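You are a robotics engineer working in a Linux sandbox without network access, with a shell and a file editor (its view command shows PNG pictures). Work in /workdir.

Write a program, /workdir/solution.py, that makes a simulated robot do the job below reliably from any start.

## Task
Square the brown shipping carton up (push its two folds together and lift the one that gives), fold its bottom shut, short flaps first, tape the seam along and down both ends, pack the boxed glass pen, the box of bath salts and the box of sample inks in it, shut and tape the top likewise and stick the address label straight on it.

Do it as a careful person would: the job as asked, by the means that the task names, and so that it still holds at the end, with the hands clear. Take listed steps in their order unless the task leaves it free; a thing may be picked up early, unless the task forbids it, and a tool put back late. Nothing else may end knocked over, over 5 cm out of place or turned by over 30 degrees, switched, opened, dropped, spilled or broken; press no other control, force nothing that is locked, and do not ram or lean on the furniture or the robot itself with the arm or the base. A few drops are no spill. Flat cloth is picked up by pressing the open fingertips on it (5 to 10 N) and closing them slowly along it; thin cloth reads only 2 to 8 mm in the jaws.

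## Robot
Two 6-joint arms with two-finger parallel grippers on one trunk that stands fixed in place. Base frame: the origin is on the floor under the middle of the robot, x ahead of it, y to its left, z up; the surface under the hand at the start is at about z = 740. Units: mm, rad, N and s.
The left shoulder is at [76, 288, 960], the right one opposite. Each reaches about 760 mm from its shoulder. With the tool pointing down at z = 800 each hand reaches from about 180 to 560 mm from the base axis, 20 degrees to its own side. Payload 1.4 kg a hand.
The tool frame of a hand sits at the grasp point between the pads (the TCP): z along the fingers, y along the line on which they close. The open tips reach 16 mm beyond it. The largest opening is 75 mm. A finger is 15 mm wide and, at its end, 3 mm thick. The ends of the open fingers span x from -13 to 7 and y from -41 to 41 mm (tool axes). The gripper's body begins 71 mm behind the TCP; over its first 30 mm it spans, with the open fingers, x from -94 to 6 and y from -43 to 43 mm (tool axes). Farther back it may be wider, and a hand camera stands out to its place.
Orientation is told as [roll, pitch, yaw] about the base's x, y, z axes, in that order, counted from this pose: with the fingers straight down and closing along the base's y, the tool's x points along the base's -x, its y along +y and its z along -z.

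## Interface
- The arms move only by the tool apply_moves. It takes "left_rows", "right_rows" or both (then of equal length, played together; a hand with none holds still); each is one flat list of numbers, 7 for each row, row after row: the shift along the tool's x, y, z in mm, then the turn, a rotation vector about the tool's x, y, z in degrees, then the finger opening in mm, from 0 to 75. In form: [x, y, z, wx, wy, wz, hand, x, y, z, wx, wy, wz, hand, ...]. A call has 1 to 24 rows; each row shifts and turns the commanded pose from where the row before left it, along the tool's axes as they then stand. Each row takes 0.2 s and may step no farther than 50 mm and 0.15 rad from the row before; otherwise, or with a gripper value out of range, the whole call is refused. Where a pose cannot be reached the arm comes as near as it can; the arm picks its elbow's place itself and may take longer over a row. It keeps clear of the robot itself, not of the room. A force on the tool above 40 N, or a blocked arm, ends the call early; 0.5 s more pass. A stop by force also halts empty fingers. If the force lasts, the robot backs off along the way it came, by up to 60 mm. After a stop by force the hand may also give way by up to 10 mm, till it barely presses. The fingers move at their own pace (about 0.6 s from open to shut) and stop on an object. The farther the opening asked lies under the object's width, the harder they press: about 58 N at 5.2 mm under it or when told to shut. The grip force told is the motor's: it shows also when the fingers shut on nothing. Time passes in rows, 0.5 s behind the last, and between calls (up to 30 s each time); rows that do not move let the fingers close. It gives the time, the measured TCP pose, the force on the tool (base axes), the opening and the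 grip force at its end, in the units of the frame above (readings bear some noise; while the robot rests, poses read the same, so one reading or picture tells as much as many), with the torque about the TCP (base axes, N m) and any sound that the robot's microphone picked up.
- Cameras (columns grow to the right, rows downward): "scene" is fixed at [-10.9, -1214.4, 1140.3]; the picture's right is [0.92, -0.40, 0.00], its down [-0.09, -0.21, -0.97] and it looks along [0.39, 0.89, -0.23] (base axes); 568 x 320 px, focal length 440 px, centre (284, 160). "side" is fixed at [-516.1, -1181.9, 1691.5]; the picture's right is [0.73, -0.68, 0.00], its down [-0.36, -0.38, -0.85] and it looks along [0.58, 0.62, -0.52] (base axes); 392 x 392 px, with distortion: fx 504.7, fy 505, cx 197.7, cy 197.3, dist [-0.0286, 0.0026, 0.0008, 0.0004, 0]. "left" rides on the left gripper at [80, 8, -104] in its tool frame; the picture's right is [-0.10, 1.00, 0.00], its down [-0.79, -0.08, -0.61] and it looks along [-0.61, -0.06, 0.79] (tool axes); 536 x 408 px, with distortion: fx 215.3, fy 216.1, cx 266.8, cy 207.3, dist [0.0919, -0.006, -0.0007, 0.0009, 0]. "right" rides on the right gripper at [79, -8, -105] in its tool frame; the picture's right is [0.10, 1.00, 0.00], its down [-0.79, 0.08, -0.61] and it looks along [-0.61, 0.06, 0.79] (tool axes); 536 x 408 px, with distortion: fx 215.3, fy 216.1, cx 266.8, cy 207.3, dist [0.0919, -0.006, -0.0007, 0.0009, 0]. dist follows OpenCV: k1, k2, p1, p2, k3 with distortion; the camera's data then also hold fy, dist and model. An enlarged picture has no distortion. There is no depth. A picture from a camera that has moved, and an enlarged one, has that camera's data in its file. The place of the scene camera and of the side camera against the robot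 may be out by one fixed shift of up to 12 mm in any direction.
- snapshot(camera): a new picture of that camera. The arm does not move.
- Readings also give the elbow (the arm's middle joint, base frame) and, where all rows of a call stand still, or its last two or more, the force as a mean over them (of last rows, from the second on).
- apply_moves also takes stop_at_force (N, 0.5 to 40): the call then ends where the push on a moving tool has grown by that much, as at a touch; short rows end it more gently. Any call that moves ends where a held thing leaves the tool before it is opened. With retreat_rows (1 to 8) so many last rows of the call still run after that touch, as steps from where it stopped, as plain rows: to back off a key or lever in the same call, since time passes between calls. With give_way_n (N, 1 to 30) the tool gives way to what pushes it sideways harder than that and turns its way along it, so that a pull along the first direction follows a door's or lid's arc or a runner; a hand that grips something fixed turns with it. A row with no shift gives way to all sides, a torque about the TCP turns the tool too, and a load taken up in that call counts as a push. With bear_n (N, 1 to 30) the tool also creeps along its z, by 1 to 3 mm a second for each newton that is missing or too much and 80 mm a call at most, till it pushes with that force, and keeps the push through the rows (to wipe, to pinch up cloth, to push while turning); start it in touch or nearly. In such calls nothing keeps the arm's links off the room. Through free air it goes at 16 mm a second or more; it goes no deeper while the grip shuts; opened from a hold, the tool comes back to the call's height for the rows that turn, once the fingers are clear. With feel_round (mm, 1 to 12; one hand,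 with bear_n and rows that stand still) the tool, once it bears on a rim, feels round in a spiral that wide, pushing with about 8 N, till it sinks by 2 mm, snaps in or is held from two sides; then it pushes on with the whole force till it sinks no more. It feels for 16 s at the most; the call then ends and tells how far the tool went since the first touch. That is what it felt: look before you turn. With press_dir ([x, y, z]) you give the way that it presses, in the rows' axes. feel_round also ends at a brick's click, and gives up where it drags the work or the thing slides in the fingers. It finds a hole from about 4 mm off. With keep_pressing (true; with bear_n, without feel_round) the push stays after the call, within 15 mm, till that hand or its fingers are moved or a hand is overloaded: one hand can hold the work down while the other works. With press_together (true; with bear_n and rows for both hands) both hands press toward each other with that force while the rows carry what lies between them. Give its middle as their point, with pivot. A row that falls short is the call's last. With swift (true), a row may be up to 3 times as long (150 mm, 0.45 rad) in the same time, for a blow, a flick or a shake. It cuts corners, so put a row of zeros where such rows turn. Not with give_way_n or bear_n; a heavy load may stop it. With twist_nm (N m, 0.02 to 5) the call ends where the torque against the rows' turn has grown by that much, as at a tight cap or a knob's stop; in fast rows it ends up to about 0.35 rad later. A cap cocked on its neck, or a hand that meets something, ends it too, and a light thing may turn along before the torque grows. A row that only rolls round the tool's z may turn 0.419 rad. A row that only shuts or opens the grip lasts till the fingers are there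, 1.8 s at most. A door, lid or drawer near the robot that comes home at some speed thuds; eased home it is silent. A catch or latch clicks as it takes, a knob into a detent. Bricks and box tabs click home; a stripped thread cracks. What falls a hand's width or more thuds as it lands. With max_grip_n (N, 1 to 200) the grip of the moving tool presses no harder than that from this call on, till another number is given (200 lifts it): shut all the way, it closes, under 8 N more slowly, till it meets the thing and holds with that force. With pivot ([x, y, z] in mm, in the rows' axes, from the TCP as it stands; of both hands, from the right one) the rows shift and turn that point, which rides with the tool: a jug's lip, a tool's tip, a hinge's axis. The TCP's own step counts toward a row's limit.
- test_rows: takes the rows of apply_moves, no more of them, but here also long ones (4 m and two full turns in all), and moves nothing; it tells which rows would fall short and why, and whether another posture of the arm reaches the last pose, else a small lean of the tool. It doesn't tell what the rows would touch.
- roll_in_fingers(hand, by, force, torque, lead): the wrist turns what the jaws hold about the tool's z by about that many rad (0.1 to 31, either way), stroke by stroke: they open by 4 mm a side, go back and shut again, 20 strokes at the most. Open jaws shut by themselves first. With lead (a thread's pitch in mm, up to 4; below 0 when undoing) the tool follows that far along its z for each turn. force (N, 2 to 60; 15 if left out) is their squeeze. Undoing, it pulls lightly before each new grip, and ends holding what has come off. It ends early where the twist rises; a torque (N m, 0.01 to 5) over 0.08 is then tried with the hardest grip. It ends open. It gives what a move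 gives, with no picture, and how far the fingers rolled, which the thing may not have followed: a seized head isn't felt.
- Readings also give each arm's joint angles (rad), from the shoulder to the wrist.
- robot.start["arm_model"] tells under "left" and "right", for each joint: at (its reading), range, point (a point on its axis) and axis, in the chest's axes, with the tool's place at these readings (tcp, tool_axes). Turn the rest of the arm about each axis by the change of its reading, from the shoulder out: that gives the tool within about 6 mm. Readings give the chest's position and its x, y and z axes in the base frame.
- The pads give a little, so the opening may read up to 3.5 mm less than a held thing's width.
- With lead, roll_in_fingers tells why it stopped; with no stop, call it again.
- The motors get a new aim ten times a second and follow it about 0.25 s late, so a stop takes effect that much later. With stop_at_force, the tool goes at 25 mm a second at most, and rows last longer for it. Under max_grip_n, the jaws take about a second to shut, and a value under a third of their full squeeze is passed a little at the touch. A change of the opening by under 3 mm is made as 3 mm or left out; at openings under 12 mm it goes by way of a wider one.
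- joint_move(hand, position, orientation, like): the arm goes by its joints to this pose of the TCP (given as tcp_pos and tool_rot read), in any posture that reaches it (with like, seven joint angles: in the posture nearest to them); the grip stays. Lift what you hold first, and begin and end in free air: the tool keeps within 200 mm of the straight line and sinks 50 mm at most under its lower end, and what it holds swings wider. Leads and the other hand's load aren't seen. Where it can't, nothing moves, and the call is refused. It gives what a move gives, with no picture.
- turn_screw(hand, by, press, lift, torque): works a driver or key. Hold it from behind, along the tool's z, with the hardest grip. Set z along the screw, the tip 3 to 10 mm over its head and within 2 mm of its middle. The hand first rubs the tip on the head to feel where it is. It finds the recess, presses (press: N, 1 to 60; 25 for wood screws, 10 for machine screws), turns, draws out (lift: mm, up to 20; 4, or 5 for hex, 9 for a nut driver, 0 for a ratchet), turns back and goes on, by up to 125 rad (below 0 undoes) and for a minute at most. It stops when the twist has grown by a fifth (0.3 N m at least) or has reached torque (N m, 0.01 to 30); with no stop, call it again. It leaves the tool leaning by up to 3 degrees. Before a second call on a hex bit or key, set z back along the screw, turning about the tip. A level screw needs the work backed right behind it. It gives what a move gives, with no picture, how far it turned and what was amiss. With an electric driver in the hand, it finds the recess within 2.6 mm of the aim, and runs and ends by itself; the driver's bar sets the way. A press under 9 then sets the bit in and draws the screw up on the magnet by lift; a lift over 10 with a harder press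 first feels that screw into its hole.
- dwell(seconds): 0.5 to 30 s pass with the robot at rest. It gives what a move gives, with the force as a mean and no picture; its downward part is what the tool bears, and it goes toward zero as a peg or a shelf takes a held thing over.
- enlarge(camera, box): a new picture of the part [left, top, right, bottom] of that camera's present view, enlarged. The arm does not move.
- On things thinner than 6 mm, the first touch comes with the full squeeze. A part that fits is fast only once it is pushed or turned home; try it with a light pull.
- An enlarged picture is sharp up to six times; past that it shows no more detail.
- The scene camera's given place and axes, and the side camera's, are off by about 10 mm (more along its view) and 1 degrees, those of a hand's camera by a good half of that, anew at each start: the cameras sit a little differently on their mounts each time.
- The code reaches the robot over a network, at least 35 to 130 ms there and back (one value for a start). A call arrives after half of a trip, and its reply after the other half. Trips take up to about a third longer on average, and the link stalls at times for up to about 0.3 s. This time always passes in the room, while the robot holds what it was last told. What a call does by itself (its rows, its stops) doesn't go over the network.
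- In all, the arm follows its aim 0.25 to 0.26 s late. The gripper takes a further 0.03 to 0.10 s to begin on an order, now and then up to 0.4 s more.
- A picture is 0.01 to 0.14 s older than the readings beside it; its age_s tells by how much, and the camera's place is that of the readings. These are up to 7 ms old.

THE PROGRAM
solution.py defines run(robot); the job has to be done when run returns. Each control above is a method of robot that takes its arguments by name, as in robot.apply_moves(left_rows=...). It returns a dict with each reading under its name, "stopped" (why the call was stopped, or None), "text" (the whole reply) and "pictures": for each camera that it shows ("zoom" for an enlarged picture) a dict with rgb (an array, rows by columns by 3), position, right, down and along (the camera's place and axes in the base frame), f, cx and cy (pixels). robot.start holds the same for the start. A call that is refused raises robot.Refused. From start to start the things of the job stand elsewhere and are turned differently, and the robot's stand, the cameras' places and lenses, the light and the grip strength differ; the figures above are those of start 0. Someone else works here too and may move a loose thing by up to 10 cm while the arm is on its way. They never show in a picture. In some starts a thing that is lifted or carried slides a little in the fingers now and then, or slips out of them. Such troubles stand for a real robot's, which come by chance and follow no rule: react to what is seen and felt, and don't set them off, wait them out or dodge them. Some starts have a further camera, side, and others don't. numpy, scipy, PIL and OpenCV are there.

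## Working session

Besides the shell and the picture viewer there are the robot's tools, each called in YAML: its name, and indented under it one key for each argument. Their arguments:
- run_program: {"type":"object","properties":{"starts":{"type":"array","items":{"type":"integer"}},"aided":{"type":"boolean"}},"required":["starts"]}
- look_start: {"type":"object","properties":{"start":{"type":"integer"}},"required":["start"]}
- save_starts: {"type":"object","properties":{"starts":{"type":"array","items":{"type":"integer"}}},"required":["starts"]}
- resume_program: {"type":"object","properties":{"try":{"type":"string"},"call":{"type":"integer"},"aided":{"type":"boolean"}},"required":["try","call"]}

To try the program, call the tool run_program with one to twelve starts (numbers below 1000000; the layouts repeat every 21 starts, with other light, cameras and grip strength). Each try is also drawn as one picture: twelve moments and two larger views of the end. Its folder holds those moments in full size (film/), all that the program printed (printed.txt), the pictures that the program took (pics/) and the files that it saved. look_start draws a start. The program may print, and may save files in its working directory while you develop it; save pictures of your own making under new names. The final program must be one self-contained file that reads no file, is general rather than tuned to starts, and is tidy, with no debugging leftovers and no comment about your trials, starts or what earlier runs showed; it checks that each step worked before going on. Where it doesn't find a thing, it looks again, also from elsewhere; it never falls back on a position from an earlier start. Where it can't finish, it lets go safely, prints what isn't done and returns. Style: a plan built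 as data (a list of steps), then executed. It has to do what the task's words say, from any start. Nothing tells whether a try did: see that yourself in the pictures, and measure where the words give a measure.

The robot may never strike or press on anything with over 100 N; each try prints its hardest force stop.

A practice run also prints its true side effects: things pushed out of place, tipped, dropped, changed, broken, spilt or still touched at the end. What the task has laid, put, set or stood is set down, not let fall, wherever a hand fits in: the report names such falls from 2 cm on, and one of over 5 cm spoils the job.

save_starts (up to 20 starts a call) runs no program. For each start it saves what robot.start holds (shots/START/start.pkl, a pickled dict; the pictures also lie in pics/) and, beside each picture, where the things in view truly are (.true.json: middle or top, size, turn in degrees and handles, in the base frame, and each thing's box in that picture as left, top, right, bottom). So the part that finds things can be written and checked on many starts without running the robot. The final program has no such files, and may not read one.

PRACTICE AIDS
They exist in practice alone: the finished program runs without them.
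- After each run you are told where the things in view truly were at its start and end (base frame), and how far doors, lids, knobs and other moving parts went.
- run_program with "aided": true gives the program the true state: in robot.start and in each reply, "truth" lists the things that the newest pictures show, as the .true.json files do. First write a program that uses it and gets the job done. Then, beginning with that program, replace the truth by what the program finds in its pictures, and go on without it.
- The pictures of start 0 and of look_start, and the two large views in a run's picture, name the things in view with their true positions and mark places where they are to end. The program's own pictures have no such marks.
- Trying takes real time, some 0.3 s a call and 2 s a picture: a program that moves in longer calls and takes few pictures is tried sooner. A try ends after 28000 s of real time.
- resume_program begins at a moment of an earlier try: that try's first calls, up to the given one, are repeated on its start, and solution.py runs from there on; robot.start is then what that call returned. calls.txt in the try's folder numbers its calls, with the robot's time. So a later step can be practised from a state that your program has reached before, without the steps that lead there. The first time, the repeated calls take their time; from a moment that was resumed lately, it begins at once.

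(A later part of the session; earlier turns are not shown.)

```bash
cd /workdir && cat src/job.py
```

```text
# ----------------------------------------------------------------------------------------------------------------------
# The job
# ----------------------------------------------------------------------------------------------------------------------

TAPING_GRASPS = [gun_grasp(True, lean) for lean in (-12, -6, 0)]
GUN_CHOICES = {(False, 30): 0, (False, 22): 0.5, (False, 14): 2, (False, 6): 5, (True, -12): 0, (True, -24): 0.3, (True, 0): 0.3, (True, 10): 2,
               (False, 35): 3, (False, 30, 10): 3, (False, 35, 12): 6, (False, 35, 20): 10, (False, 38, 26): 16, (False, 35, -12): 6}
GUN_GRASPS = [gun_grasp(*choice) for choice in GUN_CHOICES], list(GUN_CHOICES.values())
IDEAL_SITES = {SIDE: (410, -200, -5), BOTTOM: (430, -170, 3), TOP: (450, -165, 3)}
SLANTS = (40, 33)                                                 # by how much the carton may be turned for taping
SHIFTS = sorted(np.mgrid[-105:121:15, -90:76:15].reshape(2, -1).T, key=lambda shift: np.hypot(shift[0], 1.3 * shift[1]))
UNSEEN = [Box(pose(), [0, -1100, 0], [1200, 500, TABLE + 80]), Box(pose(), [-300, 420, 0], [1200, 600, 2000]),
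          Box(pose([550, 0, TABLE], rot(Y, 22)), [0, -650, 0], [300, 20, 310])]           # kept clear of till the room is known


NO_ROOM = "there is no room to work in"


def shut(carton):
    return carton.folded(WALLS, carton.up, 90)


def roomiest(sites, suits):
    """The first of these sites that suits even if the carton misses it by as much as may be."""
    misses = np.array([[1, 0, 0.25], [1, 0, -0.25], [-1, 0, 0], [0, 0, 0]])
    return first((site for leeway in (16, 9, 3) for site in sites if all(map(suits, site + leeway * misses))), NO_ROOM)


class Job:
    """For each step, a method that does it and one that tells whether it is done."""

    def __init__(self, robot):
        rig = self.rig = Rig(robot)
        self.calibration, self.sight, self.hands = Calibration(rig), Sight(rig), Handling(rig)
        self.carrying = Carrying(rig, self.sight)
        self.packing, self.taping, self.labelling = Packing(rig, self.carrying), Taping(rig, self.hands), Labelling(rig, self.hands)
        self.goods = {thing.name: thing for thing in (boxed("pen", "purple", [200, 44, 33], 1.0), boxed("bath salts", "yellow", [100, 55, 40], 2.0),
                                                      boxed("inks", "teal", [80, 52, 45], 1.5))}
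        self.gun, self.label = Gun(), Label()
        self.sites, self.stands, self.slants = {}, {}, {}          # where each end is closed, where it is turned up, how it is taped
        self.moved, self.packed, self.label_laid, self.attempt = set(), set(), False, 0
        rig.obstacles["unseen"] = UNSEEN

    def see_carton(self):
        """The carton, looked at anew if it has been touched."""
        hands = self.hands
        if hands.guesses:
            hands.place_carton(self.sight.measure(hands.guesses, hands.bent))
            hands.guesses = []
        return hands.carton

    # Getting to know the place

    def find_mounts(self):
        for arm in self.rig.arms:
            if not arm.mounted and not arm.find_mount(self.rig.look(arm)):
                arm.find_mount(self.sight.scan(arm.name, (250, 600), (-400, 100)))

    def mounts_found(self):
        return all(arm.mounted for arm in self.rig.arms)

    def calibrate(self):
        rig, calibration = self.rig, self.calibration
        for arm in (rig.right, rig.left):
            calibration.add(rig.look(arm))
        for arm in (rig.right, rig.left):
            rig.park(rig.other(arm))
            for _ in range(14):
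                if calibration.count(arm) >= 8:
                    break
                view = calibration.next_view(arm) if calibration.views else None
                if view is None:
                    calibration.add(self.sight.scan(arm.name, (250, 700), (-500, 50)))
                else:
                    rig.travel(arm, view)
                    calibration.add(rig.look(arm))

    def calibrated(self):
        return all(self.calibration.count(arm) >= 7 for arm in self.rig.arms)

    def survey(self):
        sight = self.sight
        pictures = self.calibration.pictures() + [sight.scan(*area) for area in AREAS[:4]]
        carton = lying_carton(self.calibration.carton, 2)
        sight.table = table = find_table(pictures, carton.corners()[:, 0].min())
        self.rig.obstacles["room"] = room_boxes(table, first([find_board(pictures, table)], "the board with the instructions is not found"))
        for thing in [self.label, self.gun, *self.goods.values()]:
            sight.search(thing, pictures)
        self.hands.place_carton(carton)
        self.calibration.views.clear()
        del self.rig.obstacles["unseen"]

    def surveyed(self):
        return self.hands.carton is not None

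    # Making room

    def plan_taping(self, carton, grasps=TAPING_GRASPS):
        for grasp in grasps:
            with self.rig.right.supposing(**load_of(self.gun, grasp), grip=self.gun.width), self.rig.without(self.gun.name):
                strip = self.taping.plan(shut(carton), grasp)
            if strip:
                return strip
        return None

    def plan_closing(self, carton):
        """How to fold the long flaps, where the seam can be taped as well; or None."""
        return self.plan_taping(carton) and self.hands.plan_folding(carton.folded(SHORT_WALLS, carton.up, 90), LONG_WALLS)

    def suits_lying(self, carton):
        """Whether the carton can be squared and stood up from where it lies."""
        hands = self.hands
        return (self.sight.on_table(carton.frame[:3, 3], 70) and hands.plan_bending(carton, raising(2))
                and hands.plan_bending(carton, overbending(64)) and self.plan_tumble(carton, BOTTOM, 3))

    def suits_closing(self, carton, slant, leeway):
        """Whether the standing carton can be closed at its site, also if it stands a little nearer or farther."""
        hands, slanted = self.hands, [carton.at([carton.site[0] + off, carton.site[1], slant]) for off in (0, -leeway, leeway)]
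        return (self.sight.on_table(carton.frame[:3, 3], 90) and hands.has_room([carton, *slanted], 10) and all(map(self.plan_taping, slanted))
                and (carton.up == BOTTOM or self.labelling.plan(shut(slanted[0]), self.label.frame))
                and hands.plan_push(carton, slanted[0]) and hands.plan_folding(carton, SHORT_WALLS) and self.plan_closing(slanted[0]))

    def suits_turning(self, carton):
        """Whether the carton can be stood up at its site."""
        return self.sight.on_table(carton.frame[:3, 3], 90) and self.hands.plan_tumble(carton.at(carton.site, SIDE), carton)

    def choose_sites(self):
        """Chooses where the carton shall lie and stand, as if the gun and the goods were out of the way."""
        empty, shifts = Carton(np.eye(4)), np.array([[*shift, 0] for shift in SHIFTS])
        with self.rig.without(self.gun.name, *self.goods):
            for up, carton in ((TOP, empty.folded(WALLS, BOTTOM, 90)), (BOTTOM, empty)):
                choices = ((site, slant, leeway) for leeway in (12, 0) for site in IDEAL_SITES[up] + shifts for slant in SLANTS)
                self.sites[up], self.slants[up], _ = first((c for c in choices if self.suits_closing(carton.at(c[0], up), *c[1:])), NO_ROOM)
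                self.stands[up] = roomiest(self.sites[up] + shifts[:40], lambda site: self.suits_turning(carton.at(site, up)))
            sites = [site + [0, 0, yaw] for site in IDEAL_SITES[SIDE] + shifts[:60] for yaw in (0, 8)]
            self.sites[SIDE] = roomiest(sites, lambda site: self.suits_lying(empty.at(site, SIDE)))

    def sites_chosen(self):
        return SIDE in self.sites

    def crowding(self, thing, frames):
        """For frames of a thing, by how many mm it reaches into the space that the hands need round the carton."""
        frames, balls, (xs, ys, _) = np.reshape(frames, (-1, 4, 4)), thing.balls(), np.transpose([*self.sites.values(), *self.stands.values()])
        space = Box(pose(), [-500, ys.min() - 330, 0], [xs.max() + 180, ys.max() + 300, 2000])
        centres = balls[:, :3] @ frames[:, :3, :3].transpose(0, 2, 1) + frames[:, None, :3, 3]
        return np.maximum((balls[:, 3] - space.distance(centres)).max(axis=1), 0)

    def crowding_goods(self):
        return [thing for thing in self.goods.values() if thing.name not in self.moved and self.crowding(thing, thing.frame) > 0]

    def move_goods(self, thing, spots, costs):
        """The left hand takes a box to the best of these spots. Tells whether it can."""
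        choices = np.array([(flipped, lean, roll) for flipped in (0, 1) for lean in range(-40, 41, 10) for roll in (0, -8, 8, -15, 15)])
        grasps, awkward = [box_grasp(thing, *choice) for choice in choices], np.abs(choices) ** [1, 1, 3] @ [0, 0.05, 0.007]
        return self.carrying.move(self.rig.left, thing, grasps, awkward, spots, costs)

    def clear_goods(self):
        while self.crowding_goods():
            for thing in sorted(self.crowding_goods(), key=lambda thing: -thing.frame[1, 3]):
                spots = np.array([thing.lying(x, y, yaw) for x in range(240, 661, 30) for y in range(100, 431, 25) for yaw in range(0, 360, 30)])
                if self.move_goods(thing, spots, self.crowding(thing, spots) / 3 - spots[:, 1, 3] / 60 + thing.span(spots, X) / 60):
                    self.moved.add(thing.name)
                    break
            else:
                raise Trouble("the goods cannot be moved out of the way")

    def goods_clear(self):
        return not self.crowding_goods()

    def lay_gun_ready(self):
        """Lays the gun out of the way and so that the right hand can take it in the grasp for taping."""
        gun, right = self.gun, self.rig.right
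        spots = np.array([gun.lying(x, y, yaw) for x in range(300, 661, 30) for y in range(-800, -439, 30) for yaw in range(0, 360, 12)])
        costs = self.carrying.rate(right, gun, spots, TAPING_GRASPS).max(axis=1) + self.crowding(gun, spots) / 3
        if not self.carrying.move(right, gun, *GUN_GRASPS, spots, costs):
            raise Trouble("the tape gun cannot be laid ready")
        self.moved.add(gun.name)

    def gun_ready(self):
        gun = self.gun
        within_reach = np.isfinite(self.carrying.rate(self.rig.right, gun, gun.frame, TAPING_GRASPS)).all()
        return within_reach and (gun.name in self.moved or not self.crowding(gun, gun.frame))

    def return_gun(self):
        spots = [nudged(self.gun.home, [x, y, yaw]) for x in (0, -12, 12) for y in (0, -12, 12) for yaw in (0, -8, 8)]
        costs = np.array([sum(gap(spot, self.gun.home)) for spot in spots])
        if not self.carrying.move(self.rig.right, self.gun, *GUN_GRASPS, spots, costs):
            raise Trouble("the tape gun cannot be put back")

    def gun_returned(self):
        return self.gun.home is None or np.less(gap(self.gun.frame, self.gun.home), (28, 15)).all()

    # Squaring the carton, and turning it

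    def slide(self):
        self.hands.expect(self.hands.carton)
        carton = self.see_carton()
        goal = lying_carton(bed_of(carton.copy(corner=90).at(self.sites[SIDE])), carton.corner)
        self.hands.slide(first([self.hands.plan_slide(carton, goal)], "the hands cannot slide the carton"))

    def slid(self):
        carton = self.see_carton()
        near = np.less(gap(bed_of(carton), bed_of(carton.copy(corner=90).at(self.sites[SIDE]))), np.multiply([20, 6], 1 + self.attempt / 2)).all()
        return near and self.suits_lying(lying_carton(bed_of(carton), 90))

    def bend(self, phases):
        carton = self.see_carton()
        self.hands.bend(first([self.hands.plan_bending(carton, phases(carton.corner))], "the hands cannot reach the carton's folds"))

    def open_up(self):
        if self.see_carton().corner < 8 and not self.slid():
            self.slide()
        self.bend(raising)

    def opened_up(self):
        return self.see_carton().corner > 50

    def square(self):
        self.bend(overbending if self.opened_up() else raising)

    def squared(self):
        return self.see_carton().corner > 85

    def slanted(self, end):
        return np.r_[self.sites[end][:2], self.slants[end]]

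    def arrange(self, planner, site):
        """Pushes the standing carton to a site, and gives the planner's plan for it there."""
        for attempt in range(5):
            carton = self.see_carton()
            plan = (np.abs(carton.site - site) < np.multiply([20, 20, 7], 1 + attempt / 2)).all() and planner(carton)
            if plan:
                return plan
            pushes = (self.hands.plan_push(carton, carton.at(site + [*shift, 0])) for shift in SHIFTS[:13])
            self.hands.push(first(pushes, "the hands cannot turn the carton"))
        raise Trouble("the carton does not come to its site")

    def plan_tumble(self, carton, toward, choices=13):
        up = carton.up + np.sign(toward - carton.up)
        goals = (carton.at(self.stands[toward] + [*shift, 0], up) for shift in SHIFTS[:choices])
        return next(filter(None, (self.hands.plan_tumble(carton, goal) for goal in goals)), None)

    def turn_over(self, up):
        """Tumbles the carton by quarter turns till this end of it is uppermost."""
        for _ in range(2):
            carton, planner = self.see_carton(), partial(self.plan_tumble, toward=up)
            if carton.up == SIDE and not self.squared():
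                self.square()
            elif carton.up == SIDE:
                self.hands.tumble(first([planner(carton)], "the hands cannot turn the carton over"))
            elif carton.up != up:
                self.hands.tumble(self.arrange(planner, self.stands[carton.up]))

    def turned_over(self, up):
        return self.see_carton().up == up

    # Closing an end

    def lowest(self, walls, end):
        """The angle of the less folded of two flaps."""
        return min(self.see_carton().flaps[wall, end] for wall in walls)

    def fold_short_flaps(self, end):
        self.hands.fold(self.arrange(partial(self.hands.plan_folding, walls=SHORT_WALLS), self.sites[end]))

    def short_flaps_folded(self, end):
        return self.lowest(SHORT_WALLS, end) > 82

    def fold_long_flaps(self, end):
        plan = self.arrange(self.plan_closing, self.slanted(end))
        if not self.hands.fold(plan):
            self.fold_short_flaps(end)

    def long_flaps_folded(self, end):
        return self.lowest(LONG_WALLS, end) > 40

    def tape(self, end):
        rig, gun = self.rig, self.gun
        if not self.long_flaps_folded(end):
            self.fold_long_flaps(end)
        if not self.gun_ready():
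            self.lay_gun_ready()
        self.carrying.take(rig.right, gun, self.arrange(self.plan_taping, self.slanted(end)).grasp)
        for _ in range(2):
            self.carrying.regard(rig.right)
            strip = first([self.plan_taping(self.hands.carton, [gun.grasp])], "the gun cannot be drawn over the carton")
            rig.travel(rig.right, strip.start)
        self.taping.tape(strip, shut(self.hands.carton))
        self.carrying.set_down(rig.right, gun.frame)

    def taped(self, end):
        return self.lowest(LONG_WALLS, end) > 80 and self.sight.taped(self.hands.carton)

    # Packing and labelling

    def pack(self, name):
        thing, right, carrying = self.goods[name], self.rig.right, self.carrying
        grasps = packing_grasps(thing)
        self.arrange(partial(self.packing.plan, thing=thing, grasp=grasps[0]), self.sites[TOP])
        if carrying.rate(right, thing, thing.frame, grasps).min() > 10:
            spots = [thing.lying(x, y, yaw) for x in range(240, 541, 20) for y in range(-40, 181, 20) for yaw in range(0, 360, 15)]
            if not self.move_goods(thing, spots, carrying.rate(right, thing, spots, grasps).min(axis=1)):
                raise Trouble(f"the left hand cannot pass the {name} to the right one")
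        carrying.take(right, thing, grasps[carrying.rate(right, thing, thing.frame, grasps).argmin()])
        self.packing.lower(self.hands.carton, thing)
        self.hands.expect(self.hands.carton)
        if self.sight.inside(right, thing, self.hands.carton):
            self.packed.add(name)
        else:
            self.sight.search(thing)

    def is_packed(self, name):
        return name in self.packed

    def stick_label(self):
        rig, label, labelling = self.rig, self.label, self.labelling
        if not self.label_laid:
            self.arrange(partial(labelling.plan, label=label.frame), self.slanted(TOP))
            rig.park(rig.right)
            rig.watch(rig.left, label.marks(label.frame)[0].corners(), (150, 230), (55, 85))
            self.sight.relook(rig.left, label)
            plan = first([labelling.plan(self.hands.carton, label.frame)], "the label cannot be reached")
            labelling.take(plan.take)
            self.label_laid = True
            labelling.lay(plan.lay, plan.pin)
        carton = self.hands.carton
        self.hands.expect(carton)
        labelling.dab(first([labelling.plan_dabbing(carton, seam_of(carton) @ LABEL_SPOT)], "the label cannot be pressed on"))

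    def labelled(self):
        if not self.label_laid:
            return False
        spot = seam_of(self.see_carton()) @ LABEL_SPOT
        picture = self.rig.watch(self.rig.right, self.label.marks(spot)[0].corners(), (180, 260), (60, 88))
        frame = found_near(self.label, [picture], spot, 30)
        self.note("label seen", frame is not None and gap(frame, spot))
        return frame is not None and gap(frame, spot)[1] < 10

    def let_go(self):
        self.carrying.recover()

    def hands_empty(self):
        return not self.carrying.loads

    def clear_hands(self):
        for arm in self.rig.arms:
            self.rig.park(arm)

    def hands_clear(self):
        return all(np.abs(arm.q - PARKED[arm.name]).max() < 0.3 for arm in self.rig.arms)


Step = namedtuple("Step", "name do done arguments", defaults=[()])
TRIES = 5


def closing(name, end):
    return [Step(f"fold the short flaps of the {name}", Job.fold_short_flaps, Job.short_flaps_folded, [end]),
            Step(f"fold the long flaps of the {name}", Job.fold_long_flaps, Job.long_flaps_folded, [end]),
            Step(f"tape the {name}", Job.tape, Job.taped, [end])]


TIDYING = [Step("set down what the hands hold", Job.let_go, Job.hands_empty),
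           Step("put the tape gun back", Job.return_gun, Job.gun_returned),
           Step("take the hands clear", Job.clear_hands, Job.hands_clear)]
PLAN = [Step("find how the cameras sit on the hands", Job.find_mounts, Job.mounts_found),
        Step("find the carton and calibrate the arms on it", Job.calibrate, Job.calibrated),
        Step("find the table and the things on it", Job.survey, Job.surveyed),
        Step("choose where to work", Job.choose_sites, Job.sites_chosen),
        Step("move the goods out of the way", Job.clear_goods, Job.goods_clear),
        Step("lay the tape gun ready", Job.lay_gun_ready, Job.gun_ready),
        Step("slide the flat carton to its site", Job.slide, Job.slid),
        Step("push the carton's folds together", Job.open_up, Job.opened_up),
        Step("square the carton", Job.square, Job.squared),
        Step("stand the carton bottom up", Job.turn_over, Job.turned_over, [BOTTOM]),
        *closing("bottom", BOTTOM),
        Step("stand the carton upright", Job.turn_over, Job.turned_over, [TOP]),
        *(Step(f"pack the {name}", Job.pack, Job.is_packed, [name]) for name in SEATS),
        *closing("top", TOP),
        Step("stick the label on", Job.stick_label, Job.labelled)]


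def work(job, step):
    """Does a step until its check is passed. Tells whether it was."""
    troubled = False
    for attempt in range(TRIES + 1):
        try:
            if troubled:
                job.carrying.recover()
            job.attempt, job.rig.squeeze, troubled = attempt, 1.5 * attempt * troubled, False
            if step.done(job, *step.arguments):
                return True
            if attempt < TRIES:
                step.do(job, *step.arguments)
        except Exception as trouble:
            print(f"{step.name}: {trouble}")
            troubled = True
    return False


def run(robot):
    job, undone = Job(robot), list(PLAN)
    while undone and work(job, undone[0]):
        undone.pop(0)
    undone += [step for step in TIDYING if not work(job, step)]
    print("Not done: " + "; ".join(step.name for step in undone) if undone else "Done.")
```

```bash
cd /workdir && cat exp/tum.py && cat dev/aid.py && cat build.sh
```

```text
RESUME='062_start3/ck_0167*'
def run(robot):
    global JOB
    job=JOB=begin(robot,RESUME); rig=job.rig; hands=job.hands; c=job.see_carton()
    def rep(tag):
        rig.call('snapshot',camera='scene'); c=truth_carton(G=job.G)
        log(tag,describe(c)[:84],*[f"| {a.name[0]} on {apply(inv(c.wall(c.short_wall(a.side))),apply(a.tool,TIP))} e {apply(a.tool,TIP)-apply(a.target,TIP)} {gap(a.tool,a.target)[1]:.1f}d F {a.force.round()}" for a in rig.arms]); return c
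    ways,grips,pushes,end=hands.plan_tumble(c,c.at([415,-190,3],BOTTOM)); force=9
    hands.go_to(ways,grips)
    rig.straight({arm: shifted(way.poses[1], 2 * pushes[arm][1]) for arm, way in ways.items()}, rows=5)
    rig.straight({arm: way.poses[1] for arm, way in ways.items()}, {arm: force * pushes[arm][1] for arm in ways}, rows=4)
    rep('clamp')
    for k in (1,2,3,4):
      for s in (.25,.5,.75,1):
        rig.straight({arm: blend(way.poses[k],way.poses[k+1],s) for arm, way in ways.items()}, {arm: force * pushes[arm][k] for arm in ways}, step=12, degrees=3)
        rep(f'{k+s}')
# ---- development: logging, checkpoints, truth as a safety net ----
RESUME=None; STOP_AFTER=None; AID=True; JOB=None; PEEK=True
TK={'pen':'pen','bath salts':'bath_salts','inks':'sample_inks','tape gun':'red_tape_gun','label':'address_label'}
def carton_of(t):
    if 'c' in t: return flat(*t['c']['centre'][:2],t['c']['yaw'])
    w=t.get('c_back_wall') or t['c_right_wall']; yaw=heading(-np.array(w['axis']))-90
    T=flat(*w['pivot'][:2],yaw); return T@pose([-265 if 'c_back_wall' in t else -115,0,0])
def aided(): return bool(TAP.truth) and not globals().get('DRY') and hasattr(JOB,'G')
def tframe(th,like=None):
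    t=TAP.truth.get(TK[th.name])
    if t is None: return None
    f=JOB.G@pose(t['centre'],rot(Z,t['yaw']+90*(th.name=='label')))
    if like is not None and th.name!='tape gun' and f[:3,0]@like[:3,0]<0: f=nudged(f,[0,0,180])
    return f
def brief(c): return f"{c.site.round(1).tolist()} up{c.frame[2,2]:.2f} c{c.corner:.1f} "+' '.join(str([int(round(c.flaps[w,e])) for w in WALLS]).replace(' ','') for e in (-1,1))
def _note(self,tag,*more):
    if globals().get('DRY'): return
    rig=JOB.rig; t=TAP.truth.get('address_label')
    log('  .',tag,*[np.round(np.array(m,float),1).tolist() for m in more],*[f"{a.name[0]}{apply(a.tool,TIP)-apply(a.target,TIP)}" for a in rig.arms],'|',brief(truth_carton(G=JOB.G)) if aided() else '',
        *([t['centre'],t['yaw'],t['tilt'],t['foot_top_z']] if t and isinstance(self,Labelling) else []))
    if PEEK and tag in ('arrived','label taken','laid','pinned','dabbed','lowered'):
        for a in rig.arms: rig.look(a)
for _c in (Handling,Taping,Packing,Labelling,Job): _c.note=_note
def record(kind,**d):
    os.makedirs('cases',exist_ok=True); dump(dict(kind=kind,G=getattr(JOB,'G',None),truth=TAP.truth,others={k:v for k,v in JOB.rig.obstacles.items()},table=JOB.sight.table,**d),f'cases/{TAP.n:04d}_{kind}.pkl')
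def wrap_method(cls,name):
    def deco(f):
        real=getattr(cls,name); setattr(cls,name,lambda self,*a,**k: f(real,self,*a,**k))
    return deco
@wrap_method(Sight,'measure')
def _(real,self,guesses,flaps=()):
    n=len(LOOKS); t0=time.process_time()
    if aided() and AID:
        pictures=[self.rig.watch(arm,guesses[0].corners(),(290,400),(40,75)) for arm in self.rig.arms]
        c=self.carton_in(pictures,guesses)
        if c: c.flaps.update({flap:flap_angle(pictures,c,flap) for flap in flaps})
    else:
        try: c=real(self,guesses,flaps)
        except Trouble: c=None
    t=truth_carton(G=JOB.G) if aided() else None
    record('carton',looks=LOOKS[n:],guesses=guesses,flaps=flaps,found=c,true=t)
    log('  seen',c and brief(c),f'cpu{time.process_time()-t0:.0f}')
    if t is not None:
        ok=c is not None and c.up==t.up and np.abs(c.site-t.site).max()<8 and abs(c.corner-t.corner)<4 and max(abs(c.flaps[k]-t.flaps[k]) for k in t.flaps)<8
        log('  true',brief(t),'' if ok else 'BAD')
        if not ok and AID: c=t.at(t.site) if abs(t.frame[2,2]-t.up)<.02 else t
    if c is None: raise Trouble('the carton is not found')
    return c
def _against_truth(self,thing,what):
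    f=tframe(thing,thing.frame) if aided() else None
    if f is None: return log('  '+what,thing.name,thing.frame[:2,3],round(heading(thing.frame[:,0])))
    d=inv(f)@thing.frame; bad=np.linalg.norm(d[:2,3])>9 or abs(heading(d[:,0]))>6
    log('  '+what,thing.name,thing.frame[:2,3],round(heading(thing.frame[:,0])),'err',d[:3,3],round(heading(d[:,0]),1),'tilt',TAP.truth[TK[thing.name]]['tilt'],'BAD'*int(bad))
    if bad and AID and TAP.truth[TK[thing.name]]['n']==TAP.n: self.place(thing,thing.lying(*f[:2,3],heading(f[:,0])))
@wrap_method(Sight,'search')
def _(real,self,thing,pictures=()):
    n=len(LOOKS); before=thing.frame
    try: real(self,thing,pictures)
    except Trouble:
        log('  search FAILED',thing.name)
        if not (aided() and AID): raise
        f=tframe(thing); self.place(thing,thing.lying(*f[:2,3],heading(f[:,0])))
    record('search',looks=[p.n for p in pictures]+LOOKS[n:],name=thing.name,before=before,found=thing.frame); _against_truth(self,thing,'search')
@wrap_method(Sight,'relook')
def _(real,self,arm,thing):
    n=len(LOOKS); before=thing.frame; r=real(self,arm,thing)
    record('relook',looks=LOOKS[n:n+1],name=thing.name,before=before,found=thing.frame); _against_truth(self,thing,f'relook {int(r)}'); return r
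@wrap_method(Sight,'grasp_of')
def _(real,self,arm,thing):
    n=len(LOOKS); g=real(self,arm,thing); old=thing.grasp if thing.seen_grasp is None else thing.seen_grasp; record('grasp',looks=LOOKS[n:],name=thing.name,before=old,found=g)
    t=TAP.truth.get(TK[thing.name]) if aided() else None; d=None if g is None else inv(g)@old
    log('  grasp0' if thing.seen_grasp is None else '  grasp',thing.name,*(['unseen'] if g is None else [d[:3,3],np.degrees(logm(d[:3,:3]))]),'w',arm.width,*(['true-old',apply(JOB.G,t['centre'])-(arm.tool@inv(thing.grasp))[:3,3],t['tilt']] if t else []))
    return g
@wrap_method(Sight,'taped')
def _(real,self,carton):
    n=len(LOOKS); r=real(self,carton); record('taped',looks=LOOKS[n:],carton=carton,found=r); log('  taped',r); return r or (aided() and AID)
@wrap_method(Sight,'inside')
def _(real,self,arm,thing,carton):
    n=len(LOOKS); r=real(self,arm,thing,carton); record('inside',looks=LOOKS[n:],carton=carton,name=thing.name,before=thing.frame,found=r)
    f=tframe(thing) if aided() else None
    if f is None: log('  inside',thing.name,r); return r
    d=inv(floor_of(truth_carton(G=JOB.G)))@f; log('  inside',thing.name,r,d[:3,3],round(wrap(heading(d[:,0]),180)),TAP.truth[TK[thing.name]]['tilt'])
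    return (np.abs(d[:2,3]).max()<75 and d[2,3]<100) if AID else r
@wrap_method(Job,'survey')
def _(real,self):
    self.G=self.calibration.carton@inv(carton_of(TAP.truth)) if TAP.truth else np.eye(4)
    log('  calib',self.calibration.place,*[a.errors[:11] for a in self.rig.arms]); real(self)
    log('  table',self.sight.table[:2,3],round(heading(self.sight.table[:,0]),1),'board',self.rig.obstacles['room'][0].frame[:2,3])
@wrap_method(Job,'choose_sites')
def _(real,self):
    real(self); log('  sites',{k:v.tolist() for k,v in self.sites.items()},self.slants,{k:v.tolist() for k,v in self.stands.items()})
@wrap_method(Job,'labelled')
def _(real,self):
    r=real(self)
    if self.label_laid: log('  labelled',r,TAP.truth.get('address_label'))
    return r
_print0=print
def print(*a,**k):
    if 'file' not in k and 'TAP' in globals(): log('PRINT',*a)
    e=sys.exc_info()[1]
    if 'file' not in k and e is not None and not isinstance(e,(Trouble,StopIteration)) and sys._getframe(1).f_code.co_name=='work': raise e
    _print0(*a,**k)
_work0=work
def work(job,step):
    k=(PLAN+TIDYING).index(step); log('STEP',k,step.name); t0=time.process_time(); ok=_work0(job,step)
    log('  end',ok,f'cpu{time.process_time()-t0:.0f}'); job.next=k+1
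    if k>=2: job.calibration.views=[]
    if ok and k>=2 and not globals().get('DRY'): checkpoint(job,f's{k+1}')
    if (not ok and STOP_ON_FAIL) or k==STOP_AFTER: raise StopIteration
    return ok
STOP_ON_FAIL=True
_run0=run; _Job0=Job.__init__
def run(robot):
    global JOB
    job=begin(robot,RESUME)
    for steps in (PLAN,TIDYING): steps[:]=[s._replace(do=getattr(Job,s.do.__name__),done=getattr(Job,s.done.__name__)) for s in steps]
    def init(self,robot):
        global JOB
        JOB=self
        if job: self.slants={}; self.stands={}; self.attempt=0; vars(self).update(vars(job)); vars(self.carrying).setdefault('lost',[])
        else: _Job0(self,robot)
    Job.__init__=init
    if job:
        _w=globals()['work']; globals()['work']=lambda j,s: (PLAN+TIDYING).index(s)<job.next or _w(j,s)
    try: _run0(TAP)
    except StopIteration: print('stopped after step',JOB.next-1)
    except Exception: print(traceback.format_exc()[-900:])
#!/bin/bash
# build.sh [extra files...]: sources + harness + extras -> solution.py ; no extras = final program
cd /workdir
python3 - "$@" <<'P'
import sys,re
parts=[open('src/'+f).read().strip('\n') for f in open('src/ORDER').read().split()]
if len(sys.argv)>1: parts+=[open(f).read().strip('\n') for f in ['dev/harness.py']+sys.argv[1:]]
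s='\n\n\n'.join(parts)+'\n'
if len(sys.argv)==1: s=re.sub(r'\n *self\.note\(.*','',s)
compile(s,'solution.py','exec'); open('solution.py','w').write(s)
P
```

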